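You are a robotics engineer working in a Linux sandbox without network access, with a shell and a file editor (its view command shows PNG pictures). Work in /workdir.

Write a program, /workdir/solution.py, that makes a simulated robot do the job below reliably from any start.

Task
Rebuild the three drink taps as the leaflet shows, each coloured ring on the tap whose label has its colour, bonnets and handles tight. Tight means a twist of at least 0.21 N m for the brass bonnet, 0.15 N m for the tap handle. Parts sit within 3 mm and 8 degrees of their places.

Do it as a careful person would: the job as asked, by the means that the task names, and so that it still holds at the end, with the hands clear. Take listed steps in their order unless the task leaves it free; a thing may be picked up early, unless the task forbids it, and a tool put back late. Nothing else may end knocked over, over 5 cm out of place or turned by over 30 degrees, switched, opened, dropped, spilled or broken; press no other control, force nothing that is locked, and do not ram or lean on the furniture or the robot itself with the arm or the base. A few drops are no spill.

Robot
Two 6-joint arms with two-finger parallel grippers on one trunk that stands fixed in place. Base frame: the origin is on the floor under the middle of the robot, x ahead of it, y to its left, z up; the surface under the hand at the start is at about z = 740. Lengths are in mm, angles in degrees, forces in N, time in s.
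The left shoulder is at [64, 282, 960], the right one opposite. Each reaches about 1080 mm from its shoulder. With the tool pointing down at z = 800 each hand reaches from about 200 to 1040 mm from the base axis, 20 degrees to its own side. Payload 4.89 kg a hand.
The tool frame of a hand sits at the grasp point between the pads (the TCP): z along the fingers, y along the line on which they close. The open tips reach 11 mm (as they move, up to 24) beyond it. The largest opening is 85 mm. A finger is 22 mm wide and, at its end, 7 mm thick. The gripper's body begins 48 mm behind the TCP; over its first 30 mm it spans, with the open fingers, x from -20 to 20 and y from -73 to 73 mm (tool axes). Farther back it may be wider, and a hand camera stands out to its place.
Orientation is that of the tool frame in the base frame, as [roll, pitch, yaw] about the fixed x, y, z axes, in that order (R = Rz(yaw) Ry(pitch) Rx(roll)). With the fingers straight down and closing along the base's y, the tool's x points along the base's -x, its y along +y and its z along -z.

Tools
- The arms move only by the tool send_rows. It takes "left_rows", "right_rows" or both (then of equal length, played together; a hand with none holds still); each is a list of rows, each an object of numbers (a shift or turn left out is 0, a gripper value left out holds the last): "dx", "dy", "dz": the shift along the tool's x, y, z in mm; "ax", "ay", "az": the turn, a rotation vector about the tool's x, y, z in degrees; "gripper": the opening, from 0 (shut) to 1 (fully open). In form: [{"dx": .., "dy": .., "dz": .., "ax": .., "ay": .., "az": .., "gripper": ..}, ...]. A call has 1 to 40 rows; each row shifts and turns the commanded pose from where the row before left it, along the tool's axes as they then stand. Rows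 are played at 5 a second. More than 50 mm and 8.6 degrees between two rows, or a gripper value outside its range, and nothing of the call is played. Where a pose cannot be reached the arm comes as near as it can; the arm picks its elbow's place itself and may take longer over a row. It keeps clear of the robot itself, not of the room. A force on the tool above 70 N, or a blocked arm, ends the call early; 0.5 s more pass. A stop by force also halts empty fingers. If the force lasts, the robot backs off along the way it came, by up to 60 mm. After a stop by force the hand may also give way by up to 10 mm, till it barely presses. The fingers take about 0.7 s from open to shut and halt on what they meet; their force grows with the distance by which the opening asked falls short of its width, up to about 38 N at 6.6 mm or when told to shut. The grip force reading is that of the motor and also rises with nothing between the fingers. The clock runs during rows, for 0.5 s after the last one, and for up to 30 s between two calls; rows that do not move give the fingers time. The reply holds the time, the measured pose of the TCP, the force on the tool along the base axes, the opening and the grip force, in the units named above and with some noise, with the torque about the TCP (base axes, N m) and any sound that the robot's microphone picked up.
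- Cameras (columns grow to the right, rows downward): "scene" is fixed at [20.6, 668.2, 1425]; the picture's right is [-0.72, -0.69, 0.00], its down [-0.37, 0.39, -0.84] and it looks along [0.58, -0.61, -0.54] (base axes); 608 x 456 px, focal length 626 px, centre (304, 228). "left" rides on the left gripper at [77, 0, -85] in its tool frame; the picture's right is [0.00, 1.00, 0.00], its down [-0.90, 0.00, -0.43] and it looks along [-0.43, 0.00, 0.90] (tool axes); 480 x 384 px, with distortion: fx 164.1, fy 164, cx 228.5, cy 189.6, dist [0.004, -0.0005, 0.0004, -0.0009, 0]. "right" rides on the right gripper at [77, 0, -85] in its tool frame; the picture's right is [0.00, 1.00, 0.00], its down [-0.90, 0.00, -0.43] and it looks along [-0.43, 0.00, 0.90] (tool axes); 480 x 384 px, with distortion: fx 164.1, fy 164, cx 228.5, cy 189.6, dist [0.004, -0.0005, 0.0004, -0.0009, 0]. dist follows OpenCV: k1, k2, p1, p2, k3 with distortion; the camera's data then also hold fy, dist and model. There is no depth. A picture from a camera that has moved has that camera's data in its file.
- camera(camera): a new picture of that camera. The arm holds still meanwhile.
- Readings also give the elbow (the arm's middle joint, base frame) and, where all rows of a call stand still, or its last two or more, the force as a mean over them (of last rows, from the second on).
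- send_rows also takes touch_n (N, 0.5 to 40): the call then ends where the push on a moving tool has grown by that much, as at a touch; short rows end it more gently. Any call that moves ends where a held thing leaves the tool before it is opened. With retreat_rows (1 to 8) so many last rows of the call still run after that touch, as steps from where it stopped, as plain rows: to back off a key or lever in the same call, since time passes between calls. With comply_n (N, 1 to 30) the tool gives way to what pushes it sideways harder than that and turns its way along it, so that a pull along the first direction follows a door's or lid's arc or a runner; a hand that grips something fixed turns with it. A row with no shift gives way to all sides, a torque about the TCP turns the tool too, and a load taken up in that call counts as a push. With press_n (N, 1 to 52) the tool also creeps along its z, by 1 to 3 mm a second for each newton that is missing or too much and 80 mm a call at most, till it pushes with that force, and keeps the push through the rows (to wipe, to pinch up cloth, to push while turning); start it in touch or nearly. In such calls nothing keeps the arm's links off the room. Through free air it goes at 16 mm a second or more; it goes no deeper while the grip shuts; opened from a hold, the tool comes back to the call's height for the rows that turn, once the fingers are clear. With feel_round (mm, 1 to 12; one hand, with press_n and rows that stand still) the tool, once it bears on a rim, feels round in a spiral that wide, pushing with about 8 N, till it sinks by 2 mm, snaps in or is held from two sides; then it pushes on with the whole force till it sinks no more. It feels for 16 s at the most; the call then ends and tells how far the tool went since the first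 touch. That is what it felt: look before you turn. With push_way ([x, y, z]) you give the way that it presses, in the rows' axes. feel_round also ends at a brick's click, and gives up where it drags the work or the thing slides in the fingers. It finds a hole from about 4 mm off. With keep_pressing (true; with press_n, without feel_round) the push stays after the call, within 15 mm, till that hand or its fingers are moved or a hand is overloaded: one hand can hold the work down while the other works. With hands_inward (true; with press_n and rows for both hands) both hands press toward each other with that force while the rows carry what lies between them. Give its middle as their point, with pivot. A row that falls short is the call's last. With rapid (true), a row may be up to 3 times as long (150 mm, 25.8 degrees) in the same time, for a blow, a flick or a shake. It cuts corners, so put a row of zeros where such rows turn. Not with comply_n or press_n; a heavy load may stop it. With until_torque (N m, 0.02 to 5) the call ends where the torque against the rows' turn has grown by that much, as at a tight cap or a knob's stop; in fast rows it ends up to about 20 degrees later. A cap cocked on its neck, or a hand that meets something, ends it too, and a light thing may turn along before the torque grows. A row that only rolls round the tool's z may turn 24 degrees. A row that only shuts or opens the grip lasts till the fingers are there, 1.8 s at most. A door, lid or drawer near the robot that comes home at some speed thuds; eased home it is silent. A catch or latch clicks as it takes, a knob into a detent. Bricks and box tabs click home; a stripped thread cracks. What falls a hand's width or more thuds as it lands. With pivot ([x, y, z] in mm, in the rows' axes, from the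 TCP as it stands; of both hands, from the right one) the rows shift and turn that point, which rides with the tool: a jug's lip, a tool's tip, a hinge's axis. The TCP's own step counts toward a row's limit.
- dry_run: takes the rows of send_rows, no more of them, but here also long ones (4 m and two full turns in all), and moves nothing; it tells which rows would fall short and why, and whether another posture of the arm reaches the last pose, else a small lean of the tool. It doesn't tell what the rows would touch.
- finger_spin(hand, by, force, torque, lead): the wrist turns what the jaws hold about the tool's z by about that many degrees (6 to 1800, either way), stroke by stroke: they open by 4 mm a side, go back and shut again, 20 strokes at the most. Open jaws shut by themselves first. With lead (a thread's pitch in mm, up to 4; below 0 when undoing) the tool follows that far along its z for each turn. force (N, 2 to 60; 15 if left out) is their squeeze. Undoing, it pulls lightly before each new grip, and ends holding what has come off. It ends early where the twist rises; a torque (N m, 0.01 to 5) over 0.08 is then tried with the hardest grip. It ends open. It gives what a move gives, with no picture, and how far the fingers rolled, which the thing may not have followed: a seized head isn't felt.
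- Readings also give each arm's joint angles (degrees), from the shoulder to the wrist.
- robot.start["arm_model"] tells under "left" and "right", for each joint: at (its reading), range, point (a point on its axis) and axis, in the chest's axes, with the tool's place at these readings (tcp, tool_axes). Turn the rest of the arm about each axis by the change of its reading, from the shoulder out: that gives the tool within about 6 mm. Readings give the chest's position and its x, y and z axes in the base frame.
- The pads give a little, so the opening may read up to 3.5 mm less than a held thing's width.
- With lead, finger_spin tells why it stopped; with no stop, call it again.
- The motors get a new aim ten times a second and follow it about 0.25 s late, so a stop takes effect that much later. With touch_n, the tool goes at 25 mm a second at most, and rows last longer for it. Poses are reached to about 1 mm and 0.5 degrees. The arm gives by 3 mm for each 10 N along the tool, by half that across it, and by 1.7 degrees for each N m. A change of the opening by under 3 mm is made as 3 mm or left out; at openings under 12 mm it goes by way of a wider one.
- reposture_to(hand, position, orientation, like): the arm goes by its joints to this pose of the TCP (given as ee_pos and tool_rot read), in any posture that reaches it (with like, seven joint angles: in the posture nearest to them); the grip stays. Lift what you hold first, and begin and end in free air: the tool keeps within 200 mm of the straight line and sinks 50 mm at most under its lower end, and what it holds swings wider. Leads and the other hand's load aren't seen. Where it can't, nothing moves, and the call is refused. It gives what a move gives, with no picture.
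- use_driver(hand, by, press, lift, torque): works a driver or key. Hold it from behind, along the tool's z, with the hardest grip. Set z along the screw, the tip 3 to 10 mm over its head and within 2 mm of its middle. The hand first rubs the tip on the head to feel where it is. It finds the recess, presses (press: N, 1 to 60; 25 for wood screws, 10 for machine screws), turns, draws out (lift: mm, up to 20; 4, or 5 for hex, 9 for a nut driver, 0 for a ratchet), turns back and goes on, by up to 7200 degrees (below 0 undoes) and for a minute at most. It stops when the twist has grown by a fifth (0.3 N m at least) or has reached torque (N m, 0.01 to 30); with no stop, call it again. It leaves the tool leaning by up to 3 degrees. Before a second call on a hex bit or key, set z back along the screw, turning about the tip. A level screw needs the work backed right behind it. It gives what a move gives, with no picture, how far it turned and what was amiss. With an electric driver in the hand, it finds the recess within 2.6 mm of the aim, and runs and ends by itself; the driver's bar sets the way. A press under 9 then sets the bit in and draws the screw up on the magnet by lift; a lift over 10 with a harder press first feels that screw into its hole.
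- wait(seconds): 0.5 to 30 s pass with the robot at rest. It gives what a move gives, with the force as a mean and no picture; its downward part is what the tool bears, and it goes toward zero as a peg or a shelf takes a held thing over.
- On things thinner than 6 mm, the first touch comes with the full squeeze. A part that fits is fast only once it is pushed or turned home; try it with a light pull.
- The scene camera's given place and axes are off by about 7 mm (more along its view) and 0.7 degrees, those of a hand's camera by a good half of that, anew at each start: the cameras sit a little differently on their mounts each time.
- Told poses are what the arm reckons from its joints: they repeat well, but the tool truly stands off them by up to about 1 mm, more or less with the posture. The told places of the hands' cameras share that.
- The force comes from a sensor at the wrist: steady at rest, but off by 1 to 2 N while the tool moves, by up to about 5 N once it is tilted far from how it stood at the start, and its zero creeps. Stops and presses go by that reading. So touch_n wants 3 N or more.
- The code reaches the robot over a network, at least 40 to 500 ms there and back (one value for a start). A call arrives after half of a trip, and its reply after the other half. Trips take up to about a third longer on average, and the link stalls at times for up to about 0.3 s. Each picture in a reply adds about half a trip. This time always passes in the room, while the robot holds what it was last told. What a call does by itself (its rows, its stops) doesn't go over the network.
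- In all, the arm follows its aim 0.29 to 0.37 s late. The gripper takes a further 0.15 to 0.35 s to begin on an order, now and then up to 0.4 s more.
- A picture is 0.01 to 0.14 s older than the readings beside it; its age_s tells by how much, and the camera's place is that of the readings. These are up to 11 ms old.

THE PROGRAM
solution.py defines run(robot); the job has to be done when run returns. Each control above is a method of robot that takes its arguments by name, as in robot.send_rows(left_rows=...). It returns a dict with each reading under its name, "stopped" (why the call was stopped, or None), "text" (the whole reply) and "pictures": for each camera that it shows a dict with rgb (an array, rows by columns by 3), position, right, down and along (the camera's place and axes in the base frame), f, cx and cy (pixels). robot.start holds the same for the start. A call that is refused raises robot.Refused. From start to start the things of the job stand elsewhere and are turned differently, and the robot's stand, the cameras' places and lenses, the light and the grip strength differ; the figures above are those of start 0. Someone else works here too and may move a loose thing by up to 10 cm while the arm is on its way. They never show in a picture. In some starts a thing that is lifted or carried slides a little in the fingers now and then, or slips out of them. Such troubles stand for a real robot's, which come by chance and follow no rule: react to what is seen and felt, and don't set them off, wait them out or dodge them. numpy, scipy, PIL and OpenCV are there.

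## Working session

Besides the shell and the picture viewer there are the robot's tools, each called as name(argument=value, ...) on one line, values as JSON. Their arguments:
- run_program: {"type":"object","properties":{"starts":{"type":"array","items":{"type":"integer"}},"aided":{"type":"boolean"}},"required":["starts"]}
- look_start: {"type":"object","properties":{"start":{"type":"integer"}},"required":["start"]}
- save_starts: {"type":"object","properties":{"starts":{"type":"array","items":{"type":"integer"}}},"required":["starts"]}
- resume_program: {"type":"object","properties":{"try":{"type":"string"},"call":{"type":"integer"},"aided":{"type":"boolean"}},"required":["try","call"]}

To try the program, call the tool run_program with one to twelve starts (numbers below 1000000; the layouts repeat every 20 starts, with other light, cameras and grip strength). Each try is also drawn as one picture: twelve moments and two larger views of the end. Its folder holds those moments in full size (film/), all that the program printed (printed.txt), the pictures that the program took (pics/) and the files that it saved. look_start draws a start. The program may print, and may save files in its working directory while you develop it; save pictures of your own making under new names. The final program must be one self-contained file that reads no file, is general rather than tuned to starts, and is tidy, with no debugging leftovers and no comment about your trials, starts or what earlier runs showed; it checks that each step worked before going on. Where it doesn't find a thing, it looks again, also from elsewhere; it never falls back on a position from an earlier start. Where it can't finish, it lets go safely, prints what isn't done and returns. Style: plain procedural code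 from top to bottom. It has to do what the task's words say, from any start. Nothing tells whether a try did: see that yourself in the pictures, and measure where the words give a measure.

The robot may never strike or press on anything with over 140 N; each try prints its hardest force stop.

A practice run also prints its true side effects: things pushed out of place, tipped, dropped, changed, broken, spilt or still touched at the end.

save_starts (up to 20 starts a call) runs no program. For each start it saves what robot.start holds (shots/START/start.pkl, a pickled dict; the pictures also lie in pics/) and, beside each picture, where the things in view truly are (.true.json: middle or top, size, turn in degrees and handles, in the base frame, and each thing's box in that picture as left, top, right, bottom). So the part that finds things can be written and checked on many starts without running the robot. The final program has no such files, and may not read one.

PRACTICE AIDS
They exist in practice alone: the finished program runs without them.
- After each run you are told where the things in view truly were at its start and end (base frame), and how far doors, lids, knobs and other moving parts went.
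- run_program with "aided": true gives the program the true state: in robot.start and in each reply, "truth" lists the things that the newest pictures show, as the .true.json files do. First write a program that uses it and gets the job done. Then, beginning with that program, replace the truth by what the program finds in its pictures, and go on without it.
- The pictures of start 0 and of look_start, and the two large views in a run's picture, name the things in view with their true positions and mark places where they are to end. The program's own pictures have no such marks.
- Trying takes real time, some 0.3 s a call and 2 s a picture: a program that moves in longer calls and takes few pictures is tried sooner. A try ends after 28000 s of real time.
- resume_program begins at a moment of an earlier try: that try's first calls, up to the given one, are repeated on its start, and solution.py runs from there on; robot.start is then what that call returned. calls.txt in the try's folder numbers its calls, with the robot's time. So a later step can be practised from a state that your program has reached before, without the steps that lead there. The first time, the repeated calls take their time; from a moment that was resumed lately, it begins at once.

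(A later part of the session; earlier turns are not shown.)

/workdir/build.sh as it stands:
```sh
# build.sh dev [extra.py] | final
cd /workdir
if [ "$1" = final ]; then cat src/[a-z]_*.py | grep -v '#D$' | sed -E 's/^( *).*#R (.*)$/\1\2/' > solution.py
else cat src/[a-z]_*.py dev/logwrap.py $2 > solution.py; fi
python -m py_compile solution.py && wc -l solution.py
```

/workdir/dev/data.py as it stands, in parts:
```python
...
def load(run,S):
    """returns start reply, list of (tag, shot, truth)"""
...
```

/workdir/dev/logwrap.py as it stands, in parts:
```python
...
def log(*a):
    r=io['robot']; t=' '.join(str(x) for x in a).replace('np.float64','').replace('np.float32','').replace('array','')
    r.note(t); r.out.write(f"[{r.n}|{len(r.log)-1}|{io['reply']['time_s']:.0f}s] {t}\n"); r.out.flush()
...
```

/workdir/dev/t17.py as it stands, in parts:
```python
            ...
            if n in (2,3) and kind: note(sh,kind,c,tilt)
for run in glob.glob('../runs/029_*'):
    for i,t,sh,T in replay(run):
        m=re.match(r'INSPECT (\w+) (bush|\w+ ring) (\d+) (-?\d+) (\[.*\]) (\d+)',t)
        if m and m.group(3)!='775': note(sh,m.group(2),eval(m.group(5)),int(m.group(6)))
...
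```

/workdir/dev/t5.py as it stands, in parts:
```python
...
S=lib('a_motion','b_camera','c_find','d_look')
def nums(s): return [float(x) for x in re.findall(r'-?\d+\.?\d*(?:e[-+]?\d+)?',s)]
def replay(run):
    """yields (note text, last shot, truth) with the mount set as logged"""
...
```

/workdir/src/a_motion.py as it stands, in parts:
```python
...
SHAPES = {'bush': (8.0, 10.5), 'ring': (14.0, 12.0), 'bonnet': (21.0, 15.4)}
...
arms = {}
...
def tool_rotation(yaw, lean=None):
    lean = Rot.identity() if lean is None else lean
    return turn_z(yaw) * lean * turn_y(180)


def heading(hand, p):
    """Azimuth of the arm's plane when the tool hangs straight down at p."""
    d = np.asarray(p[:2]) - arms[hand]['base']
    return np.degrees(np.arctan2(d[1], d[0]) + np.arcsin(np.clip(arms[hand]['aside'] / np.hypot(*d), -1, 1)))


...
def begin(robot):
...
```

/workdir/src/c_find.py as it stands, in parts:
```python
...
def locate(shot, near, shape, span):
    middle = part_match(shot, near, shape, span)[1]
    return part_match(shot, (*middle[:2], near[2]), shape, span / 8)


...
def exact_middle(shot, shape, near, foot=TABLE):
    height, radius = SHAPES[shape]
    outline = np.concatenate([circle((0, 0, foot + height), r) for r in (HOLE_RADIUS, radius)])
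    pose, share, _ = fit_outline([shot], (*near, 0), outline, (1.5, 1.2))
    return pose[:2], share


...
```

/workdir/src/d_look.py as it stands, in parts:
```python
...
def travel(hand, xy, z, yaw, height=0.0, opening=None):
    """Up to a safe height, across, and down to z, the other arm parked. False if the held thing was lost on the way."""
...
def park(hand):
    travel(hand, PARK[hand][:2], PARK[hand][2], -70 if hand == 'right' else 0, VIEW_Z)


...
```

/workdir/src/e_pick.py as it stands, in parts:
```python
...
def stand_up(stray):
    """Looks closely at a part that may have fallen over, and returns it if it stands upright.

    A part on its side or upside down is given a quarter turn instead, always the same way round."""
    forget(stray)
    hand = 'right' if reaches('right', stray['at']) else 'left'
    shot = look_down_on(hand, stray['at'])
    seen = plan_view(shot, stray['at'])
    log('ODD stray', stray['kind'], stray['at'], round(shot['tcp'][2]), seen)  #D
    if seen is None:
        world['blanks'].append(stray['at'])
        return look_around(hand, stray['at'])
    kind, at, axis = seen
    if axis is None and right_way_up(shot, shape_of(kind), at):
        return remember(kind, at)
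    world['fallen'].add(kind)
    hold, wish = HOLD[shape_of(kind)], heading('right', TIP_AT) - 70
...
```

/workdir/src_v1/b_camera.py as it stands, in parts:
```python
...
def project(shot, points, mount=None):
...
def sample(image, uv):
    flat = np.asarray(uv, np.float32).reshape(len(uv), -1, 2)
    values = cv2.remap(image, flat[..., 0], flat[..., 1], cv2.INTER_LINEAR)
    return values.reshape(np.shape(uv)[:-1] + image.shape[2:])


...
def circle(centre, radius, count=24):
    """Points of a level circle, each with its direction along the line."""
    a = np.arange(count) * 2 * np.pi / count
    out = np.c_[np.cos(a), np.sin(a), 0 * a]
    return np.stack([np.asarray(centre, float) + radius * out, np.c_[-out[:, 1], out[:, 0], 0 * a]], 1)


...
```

```bash
cd /workdir && cat > dev/x6.py <<'EOF'
def main(robot):
    begin(robot); first=True
    for hand in ('left','right'):
        other='right' if hand=='left' else 'left'
        park(other); travel(hand,(520,-100),935,heading(hand,(520,-100)))
        p0=arms[hand]['p'].copy(); R=tool_rotation(arms[hand]['yaw'])
        for x in (280,320,360,400,860,900,940):
            line=''
            for y in range(-480,481,80):
                d=R.inv().apply(np.array([x,y,935.])-p0); 
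                rows=[dict(dx=float(d[0]),dy=float(d[1]),dz=float(d[2])),dict(dz=170.0)]
                r=robot.robot.dry_run(**{hand+'_rows':rows})
                if first or (x==280 and y==-320): print({k:v for k,v in r.items() if k!='pictures'}); first=False
                line+=' .' if 'short' not in r['text'] or 'no row' in r['text'].lower() else ' X'
                log(hand,x,y,r['text'][:300].replace('\n',' '))
            print(hand,x,line)
EOF
sh build.sh dev dev/x6.py
cd dev; cat > t21.py <<'EOF'
from t5 import *
np.set_printoptions(precision=2)
S.log=lambda *a: None
out=[]
def feat(sh,shape,near):
    h,R=S.SHAPES[shape]
    xy=S.exact_middle(sh,shape,S.locate(sh,(*near,740),shape,4)[1][:2])[0]
    g=sh['rgb'].sum(2,dtype=np.float32)
    ring=lambda r: S.sample(g,S.project(sh,S.circle((*xy,740+h),r,36)[:,0]))
    hole,face=ring(3.0),ring(7.3)
    return [np.median((face-ring(r))/np.maximum(face-hole,1)) for r in np.arange(3.5,6.01,0.1)]
for run in sorted(glob.glob('../runs/029_*')+glob.glob('../runs/03[01]_*')):
    for i,t,sh,T in replay(run):
        m=re.match(r'INSPECT (\w+) (bush|\w+ ring) (\d+) (-?\d+) (\[.*\]) (\d+)',t)
        if m and m.group(3)!='775':
            c=eval(m.group(5))[:2]; shape=m.group(2).split()[-1]
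            if S.locate(sh,(*c,740),shape,6)[0]>0.5: out.append((run[-12:],i,shape,int(m.group(6))>20,sh['tcp'][2],feat(sh,shape,c)))
        if t.startswith('ODD stray'): last=t
        if t.startswith('shade') and 'bonnet' not in t and sh['tcp'][2]<800:
            c=nums(last.split("',")[1])[:2]; out.append((run[-12:],i,t.split()[1],nums(t)[0]>0.22,sh['tcp'][2],feat(sh,t.split()[1],c)))
pickle.dump(out,open('/tmp/f.pkl','wb'))
EOF
python t21.py; python - <<'EOF'
import pickle,numpy as np
o=pickle.load(open('/tmp/f.pkl','rb')); X=np.array([a[5] for a in o]); y=np.array([a[3] for a in o]); rs=np.arange(3.5,6.01,0.1)
print(len(y),y.sum())
res=[]
for i,r in enumerate(rs):
  for j,q in enumerate(rs):
    for k in (0,0.15,0.3,0.5,0.75,1):
      if q<4.3 and r>4.5:
        m=X[:,i]-k*(1-X[:,j]); gap=m[y].min()-m[~y].max(); res.append((gap/(m[~y].std()),gap,r,q,k,m[~y].max(),m[y].min()))
res.sort(reverse=True)
for a in res[:6]+[a for a in res if a[4]==0 and a[3]<3.55][:4]: print(np.round(a,2))
EOF
```

```text
1178 solution.py
130 46
[2.52 0.03 5.5  3.6  0.3  0.01 0.04]
[2.46 0.03 5.5  3.5  0.3  0.02 0.04]
[2.43 0.04 5.4  3.6  0.3  0.02 0.06]
[2.39 0.04 5.4  3.7  0.3  0.01 0.05]
[ 2.38  0.03  5.5   4.    0.15 -0.01  0.02]
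[2.35 0.03 5.5  3.9  0.15 0.   0.03]
[0.94 0.03 5.2  3.5  0.   0.1  0.13]
[0.87 0.03 5.3  3.5  0.   0.08 0.1 ]
[0.77 0.03 5.1  3.5  0.   0.13 0.16]
[0.75 0.03 4.9  3.5  0.   0.21 0.24]
```

run_program(starts=[214], aided=true)

```text
start 214: the program ran to its end; ended at 57 s after 189 calls; force stops 0; side effects: none; picture: runs/032_start214/film.png
truly, at the start (base frame, mm): tap head middle [578.0, 32.0, 796.0], turned -4.0 degrees; tap lever middle [537.0, 236.0, 777.0], turned -70.0 degrees; nylon bush middle [407.0, -164.0, 744.0], turned -129.0 degrees; blue ring middle [467.0, -244.0, 747.0], turned -113.0 degrees; tap lever middle [593.0, 256.0, 777.0], turned -70.0 degrees; nylon bush middle [701.0, -304.0, 744.0], turned -87.0 degrees; red ring middle [660.0, -297.0, 747.0], turned -121.0 degrees; tap lever middle [649.0, 277.0, 777.0], turned -70.0 degrees; nylon bush middle [559.0, -231.0, 744.0], turned 127.0 degrees; yellow ring middle [470.0, -308.0, 747.0], turned 90.0 degrees; brass bonnet middle [632.0, -108.0, 750.0], turned 52.0 degrees; tap handle middle [516.0, 292.0, 810.0], turned 110.0 degrees; brass bonnet middle [553.0, -178.0, 750.0], turned -49.0 degrees; tap handle middle [572.0, 313.0, 810.0], turned 110.0 degrees; brass bonnet middle [682.0, -170.0, 750.0], turned 113.0 degrees; tap handle middle [629.0, 333.0, 810.0], turned 110.0 degrees
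truly, at the end (base frame, mm): tap head middle [578.0, 32.0, 796.0], turned -4.0 degrees; tap lever middle [537.0, 236.0, 777.0], turned -70.0 degrees; nylon bush middle [407.0, -164.0, 744.0], turned -129.0 degrees; blue ring middle [467.0, -244.0, 747.0], turned -113.0 degrees; tap lever middle [593.0, 256.0, 777.0], turned -70.0 degrees; nylon bush middle [701.0, -304.0, 744.0], turned -87.0 degrees; red ring middle [660.0, -297.0, 747.0], turned -121.0 degrees; tap lever middle [649.0, 277.0, 777.0], turned -70.0 degrees; nylon bush middle [559.0, -231.0, 744.0], turned 127.0 degrees; yellow ring middle [470.0, -308.0, 747.0], turned 90.0 degrees; brass bonnet middle [632.0, -108.0, 750.0], turned 52.0 degrees; tap handle middle [516.0, 292.0, 810.0], turned 110.0 degrees; brass bonnet middle [553.0, -178.0, 750.0], turned -49.0 degrees; tap handle middle [572.0, 313.0, 810.0], turned 110.0 degrees; brass bonnet middle [682.0, -170.0, 750.0], turned 113.0 degrees; tap handle middle [629.0, 333.0, 810.0], turned 110.0 degrees
: 'tap head', 'centre': [578.0, 32.0, 796.0], 'size': [290.0, 160.0, 112.0], 'yaw': -4.0, 'tilt': 0, 'foot_top_z': [740.0, 852.0]}, {'name': 'tap lever', 'centre': [537.0, 236.0, 777.0], 'size': [13.0, 13.0, 64.0], 'yaw': -70.0, 'tilt': 0, 'foot_top_z': [745.0, 808.0]}, {'name': 'nylon bush', 'centre': [407.0, -164.0, 744.0], 'size': [21.0, 20.0, 8.0], 'yaw': -129.0, 'tilt': 0, 'foot_top_z': [740.0, 748.0]}, {'name': 'blue ring', 'centre': [467.0, -244.0, 747.0], 'size': [24.0, 23.0, 14.0], 'yaw': -113.0, 'tilt': 0, 'foot_top_z': [740.0, 754.0]}, {'name': 'tap lever', 'centre': [593.0, 256.0, 777.0], 'size': [13.0, 13.0, 64.0], 'yaw': -70.0, 'tilt': 0, 'foot_top_z': [745.0, 808.0]}, {'name': 'nylon bush', 'centre': [701.0, -304.0, 744.0], 'size':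 [21.0, 20.0, 8.0], 'yaw': -87.0, 'tilt': 0, 'foot_top_z': [740.0, 748.0]}, {'name': 'red ring', 'centre': [660.0, -297.0, 747.0], 'size': [24.0, 23.0, 14.0], 'yaw': -121.0, 'tilt': 0, 'foot_top_z': [740.0, 754.0]}, {'name': 'tap lever', 'centre': [649.0, 277.0, 777.0], 'size': [13.0, 13.0, 64.0], 'yaw': -70.0, 'tilt': 0, 'foot_top_z': [745.0, 808.0]}, {'name': 'nylon bush', 'centre': [559.0, -231.0, 744.0], 'size': [21.0, 20.0, 8.0], 'yaw': 127.0, 'tilt': 0, 'foot_top_z': [740.0, 748.0]}, {'name': 'yellow ring', 'centre': [470.0, -308.0, 747.0], 'size': [24.0, 23.0, 14.0], 'yaw': 90.0, 'tilt': 0, 'foot_top_z': [740.0, 754.0]}, {'name': 'brass bonnet', 'centre': [632.0, -108.0, 750.0], 'size': [31.0, 31.0, 21.0], 'yaw': 52.0, 'tilt': 0, 'foot_top_z': [740.0, 761.0]}, {'name': 'tap handle', 'centre': [516.0, 292.0, 810.0], 'size': [29.0, 29.0, 92.0], 'yaw': 110.0, 'tilt': 0, 'foot_top_z': [764.0, 856.0]}, {'name': 'brass bonnet', 'centre': [553.0, -178.0, 750.0], 'size': [31.0, 31.0, 21.0], 'yaw': -49.0, 'tilt': 0, 'foot_top_z': [740.0, 761.0]}, {'name': 'tap handle', 'centre': [572.0, 313.0, 810.0], 'size': [29.0, 29.0, 92.0], 'yaw': 110.0, 'tilt': 0, 'foot_top_z': [764.0, 856.0]}, {'name': 'brass bonnet', 'centre': [682.0, -170.0, 750.0], 'size': [31.0, 31.0, 21.0], 'yaw': 113.0, 'tilt': 0, 'foot_top_z': [740.0, 761.0]}, {'name': 'tap handle', 'centre': [629.0, 333.0, 810.0], 'size': [29.0, 29.0, 92.0], 'yaw': 110.0, 'tilt': 0, 'foot_top_z': [764.0, 856.0]}]}
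right 280  X X X . . . . . . . X X X
right 320  X X . . . . . . . . X . X
right 360  . . . . . . . . . . . . X
right 400  . . . . . . . . . . . . X
right 860  . . . . . . X X X X X X X
right 900  . . . . . X X X X X X X X
right 940  . . . . X X X X X X X X X
```

```bash
cd /workdir; ls; cat build.sh; wc -l src/*; cat src/a_motion.py src/e_pick.py
```

```text
__pycache__
build.sh
dev
pics
runs
shots
solution.py
src
src_v1
start0
v
# build.sh dev [extra.py] | final
cd /workdir
if [ "$1" = final ]; then cat src/[a-z]_*.py | grep -v '#D$' | sed -E 's/^( *).*#R (.*)$/\1\2/' > solution.py
else cat src/[a-z]_*.py dev/logwrap.py $2 > solution.py; fi
python -m py_compile solution.py && wc -l solution.py
  161 src/a_motion.py
   98 src/b_camera.py
  264 src/c_find.py
  145 src/d_look.py
  271 src/e_pick.py
  191 src/f_fit.py
 1130 total
import itertools

import cv2
import numpy as np
from scipy.optimize import least_squares
from scipy.spatial.transform import Rotation as Rot

TABLE = 740.0
CAMERA_AT = np.array([76.87, 0.0, -85.0])
CAMERA_AXES = np.array([[0, -0.9028, -0.43], [1, 0, 0], [0, -0.43, 0.9028]])
WRIST_LIMIT = 170.0
PARK = {'left': (420, 520, 1100), 'right': (300, -690, 1100)}

AREA = ((680.0, 50.0), (440.0, 620.0))
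MAP_STEP = 5.0
COLOURS = ('blue', 'red', 'yellow')
TAP_X = (-90.0, 0.0, 90.0)
NECK_Z, NECK_RADII = 852.0, (11.05, 6.8)
LABEL_Y, LABEL_Z, LABEL_HALF = -47.1, 752.2, (36.9, 11.9)
RACK_Z, RACK_HALF = 762.0, (55.0, 85.0)
LEAFLET_HALF, LEAFLET_LEAN = 210.0, 0.6
BLOCKS = (('head', (-146, -62, 730), (146, 101, 753)), ('head', (-146, 38, 730), (146, 101, 847)),
          ('head', (-106, -52, 730), (106, 40, 815)), ('head', (-107, -17, 730), (107, 40, 895)),
          ('rack', (-56, -86, 730), (56, 86, 763)), ('rack', (24, -66, 730), (36, 66, 810)),
          ('rack', (-46, -76, 730), (-14, 76, 858)), ('leaflet', (0, -225, 730), (200, 225, 1010)))
SHAPES = {'bush': (8.0, 10.5), 'ring': (14.0, 12.0), 'bonnet': (21.0, 15.4)}
HOLE_RADIUS = 4.5
TONE_WEIGHT = np.array([2.0, 1.2, 1.0])
HUES = {'red': (0.98, -0.03, -0.2), 'blue': (-0.62, -0.74, -0.26), 'yellow': (-0.2, 0.95, 0.25), 'white': (-0.58, -0.68, 0.45)}
SIGHT = 620.0
PARTS_LEFT_LIMIT = 500.0
REACH = 860.0
VIEWS = {'left': ((520, 320, 0), (760, 320, 0), (780, 60, 0), (690, -140, -25), (490, -250, -20), (520, 30, 0)),
         'right': ((520, -330, 0), (760, -330, 0), (800, -100, 15))}
VIEW_Z = 1030.0
LOW_CARRY = 30.0
GOOD_MATCH, PLAIN_FACE = 0.6, 0.225
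TIP_AT, TIP_FROM, TIP_TO = (500.0, -280.0), -12.0, 68.0
RACK_Y = (-60.0, 0.0, 60.0)
RACK_X = {'lever': 30.0, 'handle': -30.0}
# For each kind: its width in the jaws, the opening for it, and the TCP's height when taking it, when carrying it,
# over the tap and when it has gone down as far as it goes without turning.
HOLD = {'lever': dict(width=7.9, opening=30, take=812, carry=975, hover=925, seat=895),
        'bush': dict(width=20.8, opening=40, take=765, carry=945, hover=924, seat=877.5),
        'bonnet': dict(width=30.4, opening=47, take=766, carry=945, hover=924, seat=876.4),
        'ring': dict(width=24.0, opening=42, take=766, carry=945, hover=925, seat=890.4),
        'handle': dict(width=28.3, opening=48, take=848, carry=1070, hover=985, seat=967)}
# For each thread: the TCP's height for turning it, the twist that is safely tight and the twist aimed for (N m).
THREAD = {'bonnet': dict(hold=871, turn=720, enough=0.27, firm=0.38), 'handle': dict(hold=962, turn=1080, enough=0.24, firm=0.32)}

io = {}
arms = {}
world = {}


def turn_z(angle):
    return Rot.from_euler('z', angle, degrees=True)


def turn_y(angle):
    return Rot.from_euler('y', angle, degrees=True)


def direction(angle):
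    return turn_z(angle).apply((1, 0, 0))[:2]


def wrap(angle):
    return (angle + 180.0) % 360.0 - 180.0


def tool_rotation(yaw, lean=None):
    lean = Rot.identity() if lean is None else lean
    return turn_z(yaw) * lean * turn_y(180)


def heading(hand, p):
    """Azimuth of the arm's plane when the tool hangs straight down at p."""
    d = np.asarray(p[:2]) - arms[hand]['base']
    return np.degrees(np.arctan2(d[1], d[0]) + np.arcsin(np.clip(arms[hand]['aside'] / np.hypot(*d), -1, 1)))


def measured(hand):
    reply = io['reply']
    return np.array(reply[hand + '_ee_pos'], float), Rot.from_euler('xyz', reply[hand + '_tool_rot'], degrees=True)


def set_belief(hand, p, rotation):
    """Notes the commanded pose, with its yaw counted as the wrist joint stands."""
    joints = io['reply'][hand + '_joint angles']
    near = (joints[6] - joints[0]) * (1 if hand == 'left' else -1)
    flat = rotation * turn_y(180)
    z, w = flat.as_quat()[2:]
    yaw = near + wrap(np.degrees(2 * np.arctan2(z, w)) - near)
    arms[hand].update(p=np.array(p, float), yaw=yaw, lean=turn_z(-yaw) * flat)


def begin(robot):
    io.update(robot=robot, reply=robot.start)
    world.clear()
    world.update(parts=[], blanks=[], fallen=set(), safe=935, lever=0, handle=0, zero=0.0, working='right')
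    for hand in ('left', 'right'):
        model = robot.start['arm_model'][hand]
        base = np.array(model['point'][0][:2])
        aside = -np.dot(np.array(model['tcp'][:2]) - base, model['axis'][1][:2])
        arms[hand] = dict(base=base, aside=aside, mount=np.zeros(6), offsets=[], held=None)
        set_belief(hand, *measured(hand))


def send(hand, rows, **options):
    for i in range(0, len(rows), 40):
        io['reply'] = io['robot'].send_rows(**{hand + '_rows': rows[i:i + 40]}, **options)
        if io['reply']['stopped']:
            break
    return io['reply']


def reading(hand, name):
    return io['reply'][hand + '_' + name]


def move(hand, p, yaw=None, lean=None, opening=None, step=45.0, settle=False, **options):
    """Straight move of the TCP; returns why it was stopped, or None."""
    arm = arms[hand]
    p = np.array(p, float)
    lean = Rot.identity() if lean is None else lean
    yaw = arm['yaw'] if yaw is None else yaw
    middle = heading(hand, p)
    if abs(yaw - middle) > WRIST_LIMIT + 3:
        yaw = middle + np.clip(wrap(yaw - middle), -WRIST_LIMIT, WRIST_LIMIT)
    tip = (arm['lean'].inv() * lean).as_rotvec()
    angle = abs(yaw - arm['yaw']) + np.degrees(np.linalg.norm(tip))
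    count = max(1, int(np.ceil(np.linalg.norm(p - arm['p']) / step)), int(np.ceil(angle / (8 if options else 18))))
    if angle / count > 8:
        options['rapid'] = True
    rows, before = [], tool_rotation(arm['yaw'], arm['lean'])
    for k in range(1, count + 1):
        now = tool_rotation(arm['yaw'] + (yaw - arm['yaw']) * k / count, arm['lean'] * Rot.from_rotvec(tip * k / count))
        values = np.r_[before.inv().apply((p - arm['p']) / count), (before.inv() * now).as_rotvec(degrees=True)]
        rows.append(dict(zip(('dx', 'dy', 'dz', 'ax', 'ay', 'az'), map(float, values))))
        before = now
    if opening is not None:
        rows[0]['gripper'] = opening / 85.0
    stopped = send(hand, rows + [{}] * (3 if settle else 0), **options)['stopped']
    q, rotation = measured(hand)
    aim = tool_rotation(yaw, lean)
    if stopped and 'line' in stopped:
        along = (p - arm['p']) / np.linalg.norm(p - arm['p'])
        set_belief(hand, arm['p'] + along * np.dot(q - arm['p'], along), aim)
    elif stopped or np.linalg.norm(q - p) > 12:
        set_belief(hand, q, rotation)
    elif settle:
        set_belief(hand, p + 0.6 * (q - p), aim * Rot.from_rotvec(0.6 * (aim.inv() * rotation).as_rotvec()))
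    else:
        set_belief(hand, p, aim)
    return stopped


def grip(hand, opening):
    send(hand, [{'gripper': opening / 85.0}])
    return reading(hand, 'width')


def shape_of(kind):
    return kind.split()[-1]


def holding(hand):
    return arms[hand]['held'] is not None and abs(reading(hand, 'width') - arms[hand]['width']) < 2.5


def release(hand):
    grip(hand, HOLD[shape_of(arms[hand]['held'])]['opening'])
    arms[hand]['held'] = None


def seize(hand, kind, width=None):
    """Shuts the jaws on a part, and opens them again if what they meet is not as wide as it should be."""
    arms[hand].update(held=kind, width=grip(hand, 0), gripped_at=measured(hand)[0][2])
    if abs(arms[hand]['width'] - (width or HOLD[shape_of(kind)]['width'])) > 1.8:
        log('ODD width', kind, arms[hand]['width'])  #D
        release(hand)
    return holding(hand)


def hand_points(opening):
    """Points on the gripper and its camera, in the frame of a level hand with z up."""
    half = opening / 2
    levels = ((-22, 11, half + 8), (0, 11, half + 11), (20, 13, half + 24), (48, 20, half + 42), (78, 20, half + 42), (78, 33, 22))
    points = [(i * x, j * y, z) for z, x, y in levels for i in (-1, 0, 1) for j in (-1, 1)]
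    return np.array(points + [(-x, y, z) for x in (57, 85, 112) for y in (-22, 22) for z in (74, 110)], float)


def hand_room(xy, z, yaw, opening):
    """The gap between a level hand and the head, the rack and the leaflet."""
    return clearance(place((*xy, yaw), hand_points(opening)) + [0, 0, z]).min()


def table_room(xy, z, yaw, opening):
    """The gap round a hand close over the table, loose parts included."""
    points = place((*xy, yaw), hand_points(opening))
    low = points[points[:, 2] + z < TABLE + 30, :2]
    gaps = [max(np.linalg.norm(low - other['at'], axis=1).min(initial=99) - 16, 0) for other in world['parts']]
    return min([hand_room(xy, z, yaw, opening)] + gaps)


def grasp_yaw(hand, xy, hold, wish):
    """The yaw nearest to the one wished for at which the hand has room round a part."""
    yaws = heading(hand, xy) + np.arange(-160, 161, 5)
    return max(yaws, key=lambda yaw: min(table_room(xy, hold['take'], yaw, hold['opening']), 15) - 0.01 * abs(yaw - wish))


def reaches(hand, xy):
    return np.linalg.norm(xy - arms[hand]['base']) < REACH


def forget(part):
    world['parts'] = [other for other in world['parts'] if other is not part]


def remember(kind, at):
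    world['parts'].append(dict(kind=kind, at=at, range=400, votes={kind: 1}))
    return world['parts'][-1]


def candidates(kind):
    """The known parts of a kind, nearest first, and after them the strays."""
    return sorted((part for part in world['parts'] if part['kind'] in (kind, 'stray')),
                  key=lambda part: (part['kind'] != kind, np.linalg.norm(part['at'] - arms['left']['base'])))


def look_around(hand, xy):
    for yaw in arms[hand]['yaw'] + np.array([0, 150]):
        note_parts(look(hand, xy, 980, yaw))


def search(kind):
    """Looks over the whole table, from more and more sides, until a part of this kind shows."""
    for turn, hand in itertools.product((0, 130, -130), ('left', 'right')):
        for x, y, yaw in VIEWS[hand]:
            note_parts(look(hand, (x - abs(turn), y), VIEW_Z, yaw + turn))
            if candidates(kind):
                return
    raise RuntimeError('no %s was found' % kind)


def approach(hand, kind, xy, yaw):
    """Brings the open hand close over a part on the table and looks between the fingers."""
    hold = HOLD[shape_of(kind)]
    log('room', round(hand_room(xy, hold['take'], yaw, hold['opening']), 1))  #D
    if hand_room(xy, hold['take'], yaw, hold['opening']) < -3:
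        raise RuntimeError('the hand has no room round the %s' % kind)
    travel(hand, xy, hold['take'] + 36, yaw, opening=hold['opening'])
    return unmasked(picture(hand))


def pick(hand, kind, xy, width=None, tilt=0.0):
    """Goes down round a part, the hand leaning by tilt, and grips it."""
    sine = np.sin(np.radians(tilt))
    xy, take = xy + 21 * sine * direction(arms[hand]['yaw']), HOLD[shape_of(kind)]['take'] + 10 * abs(sine)
    move(hand, (*xy, take + 20), lean=turn_y(tilt), settle=True)
    if move(hand, (*xy, take), lean=turn_y(tilt), step=5, touch_n=6) and measured(hand)[0][2] > take + 3:
        log('take touched', measured(hand)[0])  #D
        return False
    return seize(hand, kind, width)


def take_part(hand, part):
    """Takes an upright part off the table. False if it is not there, or not in the jaws afterwards."""
    kind, shape = part['kind'], shape_of(part['kind'])
    forget(part)
    yaw = grasp_yaw(hand, part['at'], HOLD[shape], wrist_yaw(hand, part['at'], world['head'][2] + 90))
    shot = approach(hand, kind, part['at'], yaw)
    score, middle, top = locate(shot, (*part['at'], TABLE), shape, 9)
    xy, share = exact_middle(shot, shape, middle[:2])
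    colour = max(COLOURS, key=lambda name: np.dot(top[:2] * TONE_WEIGHT[:2], HUES[name][:2]))
    log('take', hand, kind, part['at'], xy - part['at'], round(yaw), round(score, 2), round(share, 2), colour)  #D
    if score > GOOD_MATCH and kind_of(shape, colour) == kind and pick(hand, kind, xy):
        return True
    look_around(hand, part['at'])
    for other in world['parts']:
        if other['kind'] == kind and np.linalg.norm(other['at'] - part['at']) < 6:
            other.update(kind='stray', votes={'stray': 10})
    return False


def free_spot(near, behind=(0.0, 0.0)):
    """A clear piece of table that both arms reach, with nothing in the way from there to behind it."""
    spots = grid(*AREA, MAP_STEP, TABLE + 5)
    good = cv2.blur(world['table'], (21, 21)) > 0.93
    for arm in arms.values():
        good &= np.linalg.norm(spots[..., :2] - arm['base'], axis=2) < REACH - 50
    for shift in np.linspace((0, 0, 0), (*behind, 0), 4):
        good &= clearance(spots + shift) > 75
        for part in world['parts']:
            good &= np.linalg.norm((spots + shift)[..., :2] - part['at'], axis=2) > 65
    if not good.any():
        raise RuntimeError('there is no free spot on the table')
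    return min(spots[good][:, :2], key=lambda spot: np.linalg.norm(spot - near))


def carry(hand, xy, z, yaw):
    """Brings the held part to xy and z. If it is lost on the way, looks where it went and gives False.

    A small part stays close over the table as far as the hand has room, so that it cannot fall far."""
    arm = arms[hand]
    shape = shape_of(arm['held'])
    low, arrived = HOLD[shape]['take'] + LOW_CARRY, False
    if shape in SHAPES and arm['p'][2] < low + 5:
        poses = np.linspace((*arm['p'][:2], arm['yaw']), (*xy, yaw), 60)
        room = np.array([hand_room(pose[:2], low, pose[2], arm['width']) for pose in poses])
        count = np.logical_and.accumulate(room >= min(25, room[0] - 1)).sum()
        log('glide', count, round(np.hypot(*(poses[count - 1][:2] - xy))))  #D
        for pose in poses[[0, count - 1]]:
            if holding(hand):
                move_freely(hand, (*pose[:2], low), pose[2], step=25)
        arrived = count == len(poses) and z <= low
    if holding(hand) and not arrived:
        travel(hand, xy, z, yaw, HOLD[shape]['carry'])
    if not holding(hand):
        log('LOST', arm['held'], measured(hand)[0], reading(hand, 'width'))  #D
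        world['fallen'].add(arm['held'])
        arm['held'] = None
        look_around(hand, arm['p'][:2])
    return holding(hand)


def set_down(hand):
    """Stands the held part on the nearest free spot."""
    kind = arms[hand]['held']
    hold = HOLD[shape_of(kind)]
    spot = free_spot(arms[hand]['p'][:2])
    if carry(hand, spot, hold['take'] + LOW_CARRY, grasp_yaw(hand, spot, hold, arms[hand]['yaw'])):
        move(hand, (*spot, hold['take'] + 12), settle=True)
        move(hand, (*spot, hold['take'] - 2), step=4, touch_n=4)
        release(hand)
        remember(kind, spot)


def tip_over(yaw):
    """The right hand leans the part that it holds, the side toward its camera up, and lets it settle on the table."""
    lean = turn_y(TIP_TO)
    spot = free_spot(TIP_AT, 240 * direction(yaw))
    if carry('right', spot, HOLD[shape_of(arms['right']['held'])]['take'] + LOW_CARRY, yaw):
        move_freely('right', (*spot, TABLE + 42), yaw, lean=lean, settle=True)
        move('right', (*spot, TABLE + 15), yaw, lean, step=3, touch_n=4)
        log('tipped', spot, measured('right')[0], reading('right', 'width'))  #D
        release('right')
        move_freely('right', (*spot, TABLE + 90), yaw, lean=lean)
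        move_freely('right', (*spot, TABLE + 130), yaw, settle=True)
        look_around('right', spot)


def look_down_on(hand, at):
    """A picture with the camera right above a spot, as low as there is room for."""
    views = [(at + CAMERA_AT[0] * direction(yaw), z, yaw) for z in (776, 795, 850, world['safe'])
             for yaw in heading(hand, at) + np.array([150, -150, 120, -120, 90, -90, 60, -60])]
    xy, z, yaw = next(view for view in views if view[1] > 850 or (reaches(hand, view[0]) and table_room(*view, 50) > 15))
    travel(hand, xy, z, wrist_yaw(hand, xy, yaw), opening=50)
    return picture(hand)


def stand_up(stray):
    """Looks closely at a part that may have fallen over, and returns it if it stands upright.

    A part on its side or upside down is given a quarter turn instead, always the same way round."""
    forget(stray)
    hand = 'right' if reaches('right', stray['at']) else 'left'
    shot = look_down_on(hand, stray['at'])
    seen = plan_view(shot, stray['at'])
    log('ODD stray', stray['kind'], stray['at'], round(shot['tcp'][2]), seen)  #D
    if seen is None:
        world['blanks'].append(stray['at'])
        return look_around(hand, stray['at'])
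    kind, at, axis = seen
    if axis is None and right_way_up(shot, shape_of(kind), at):
        return remember(kind, at)
    world['fallen'].add(kind)
    hold, wish = HOLD[shape_of(kind)], heading('right', TIP_AT) - 70
    if axis is None:
        yaw, by_ends = grasp_yaw(hand, at, hold, wish), False
    else:
        grasps = [(wrist_yaw(hand, at, axis + 90 * k), k % 2) for k in range(4)]
        yaw, by_ends = max((grasp for grasp in grasps if abs(grasp[0] - heading(hand, at)) < WRIST_LIMIT), key=lambda grasp: (
            min(table_room(at, hold['take'], grasp[0], hold['opening']), 6) - 4 * grasp[1] - 0.002 * abs(grasp[0] - wish)))
    tipping = hand == 'right' and not by_ends
    approach(hand, kind, at, yaw)
    if not pick(hand, kind, at, SHAPES[shape_of(kind)][0] if by_ends else None, TIP_FROM if tipping else 0.0):
        look_around(hand, at)
    elif tipping:
        tip_over(wish)
    else:
        set_down(hand)


def fetch_part(kind):
    """Gets a bush, a bonnet or a ring into the left hand; the right hand brings over what is out of its reach."""
    for _ in range(16):
        if not candidates(kind):
            search(kind)
        part = candidates(kind)[0]
        if part['kind'] != kind or kind in world['fallen']:
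            part = stand_up(part)
        if part is None or part['kind'] != kind:
            continue
        if reaches('left', part['at']):
            if take_part('left', part):
                return
        elif take_part('right', part):
            set_down('right')
    raise RuntimeError('the %s could not be picked up' % kind)


def rack_slot(kind, rack):
    return place(rack, (RACK_X[kind], RACK_Y[world[kind]], 0))[:2]


def fetch_from_rack(kind):
    hold = HOLD[kind]
    for _ in range(5):
        find_rack()
        rack = world['rack']
        xy = rack_slot(kind, rack)
        travel('left', xy, hold['take'] + 38, wrist_yaw('left', xy, rack[2] + 180), opening=hold['opening'])
        shot = picture('left')
        pose, share, _ = fit_outline([shot], rack, rack_outline(shot, rack), (3, 2))
        log('rack near', pose - rack, round(share, 2))  #D
        in_place = share > 0.4 and np.linalg.norm(rack_slot(kind, pose) - xy) < 4
        if in_place and not move('left', (*xy, hold['take']), step=5, touch_n=6) and seize('left', kind):
            move('left', (*xy, hold['take'] + 30), step=8)
            return
    raise RuntimeError('no %s could be taken from the rack' % kind)
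```

```bash
cd /workdir; grep '^left\|^right' runs/032_start214/printed.txt | head -60
```

```text
left 280  X X X X . . . . . . X X X
left 320  X X X . . . . . . . . X X
left 360  X . . . . . . . . . . . .
left 400  X . . . . . . . . . . . .
left 860  X X X X X X X . . . . . .
left 900  X X X X X X X X . . . . .
left 940  X X X X X X X X X . . . .
right 280  X X X . . . . . . . X X X
right 320  X X . . . . . . . . X . X
right 360  . . . . . . . . . . . . X
right 400  . . . . . . . . . . . . X
right 860  . . . . . . X X X X X X X
right 900  . . . . . X X X X X X X X
right 940  . . . . X X X X X X X X X
```

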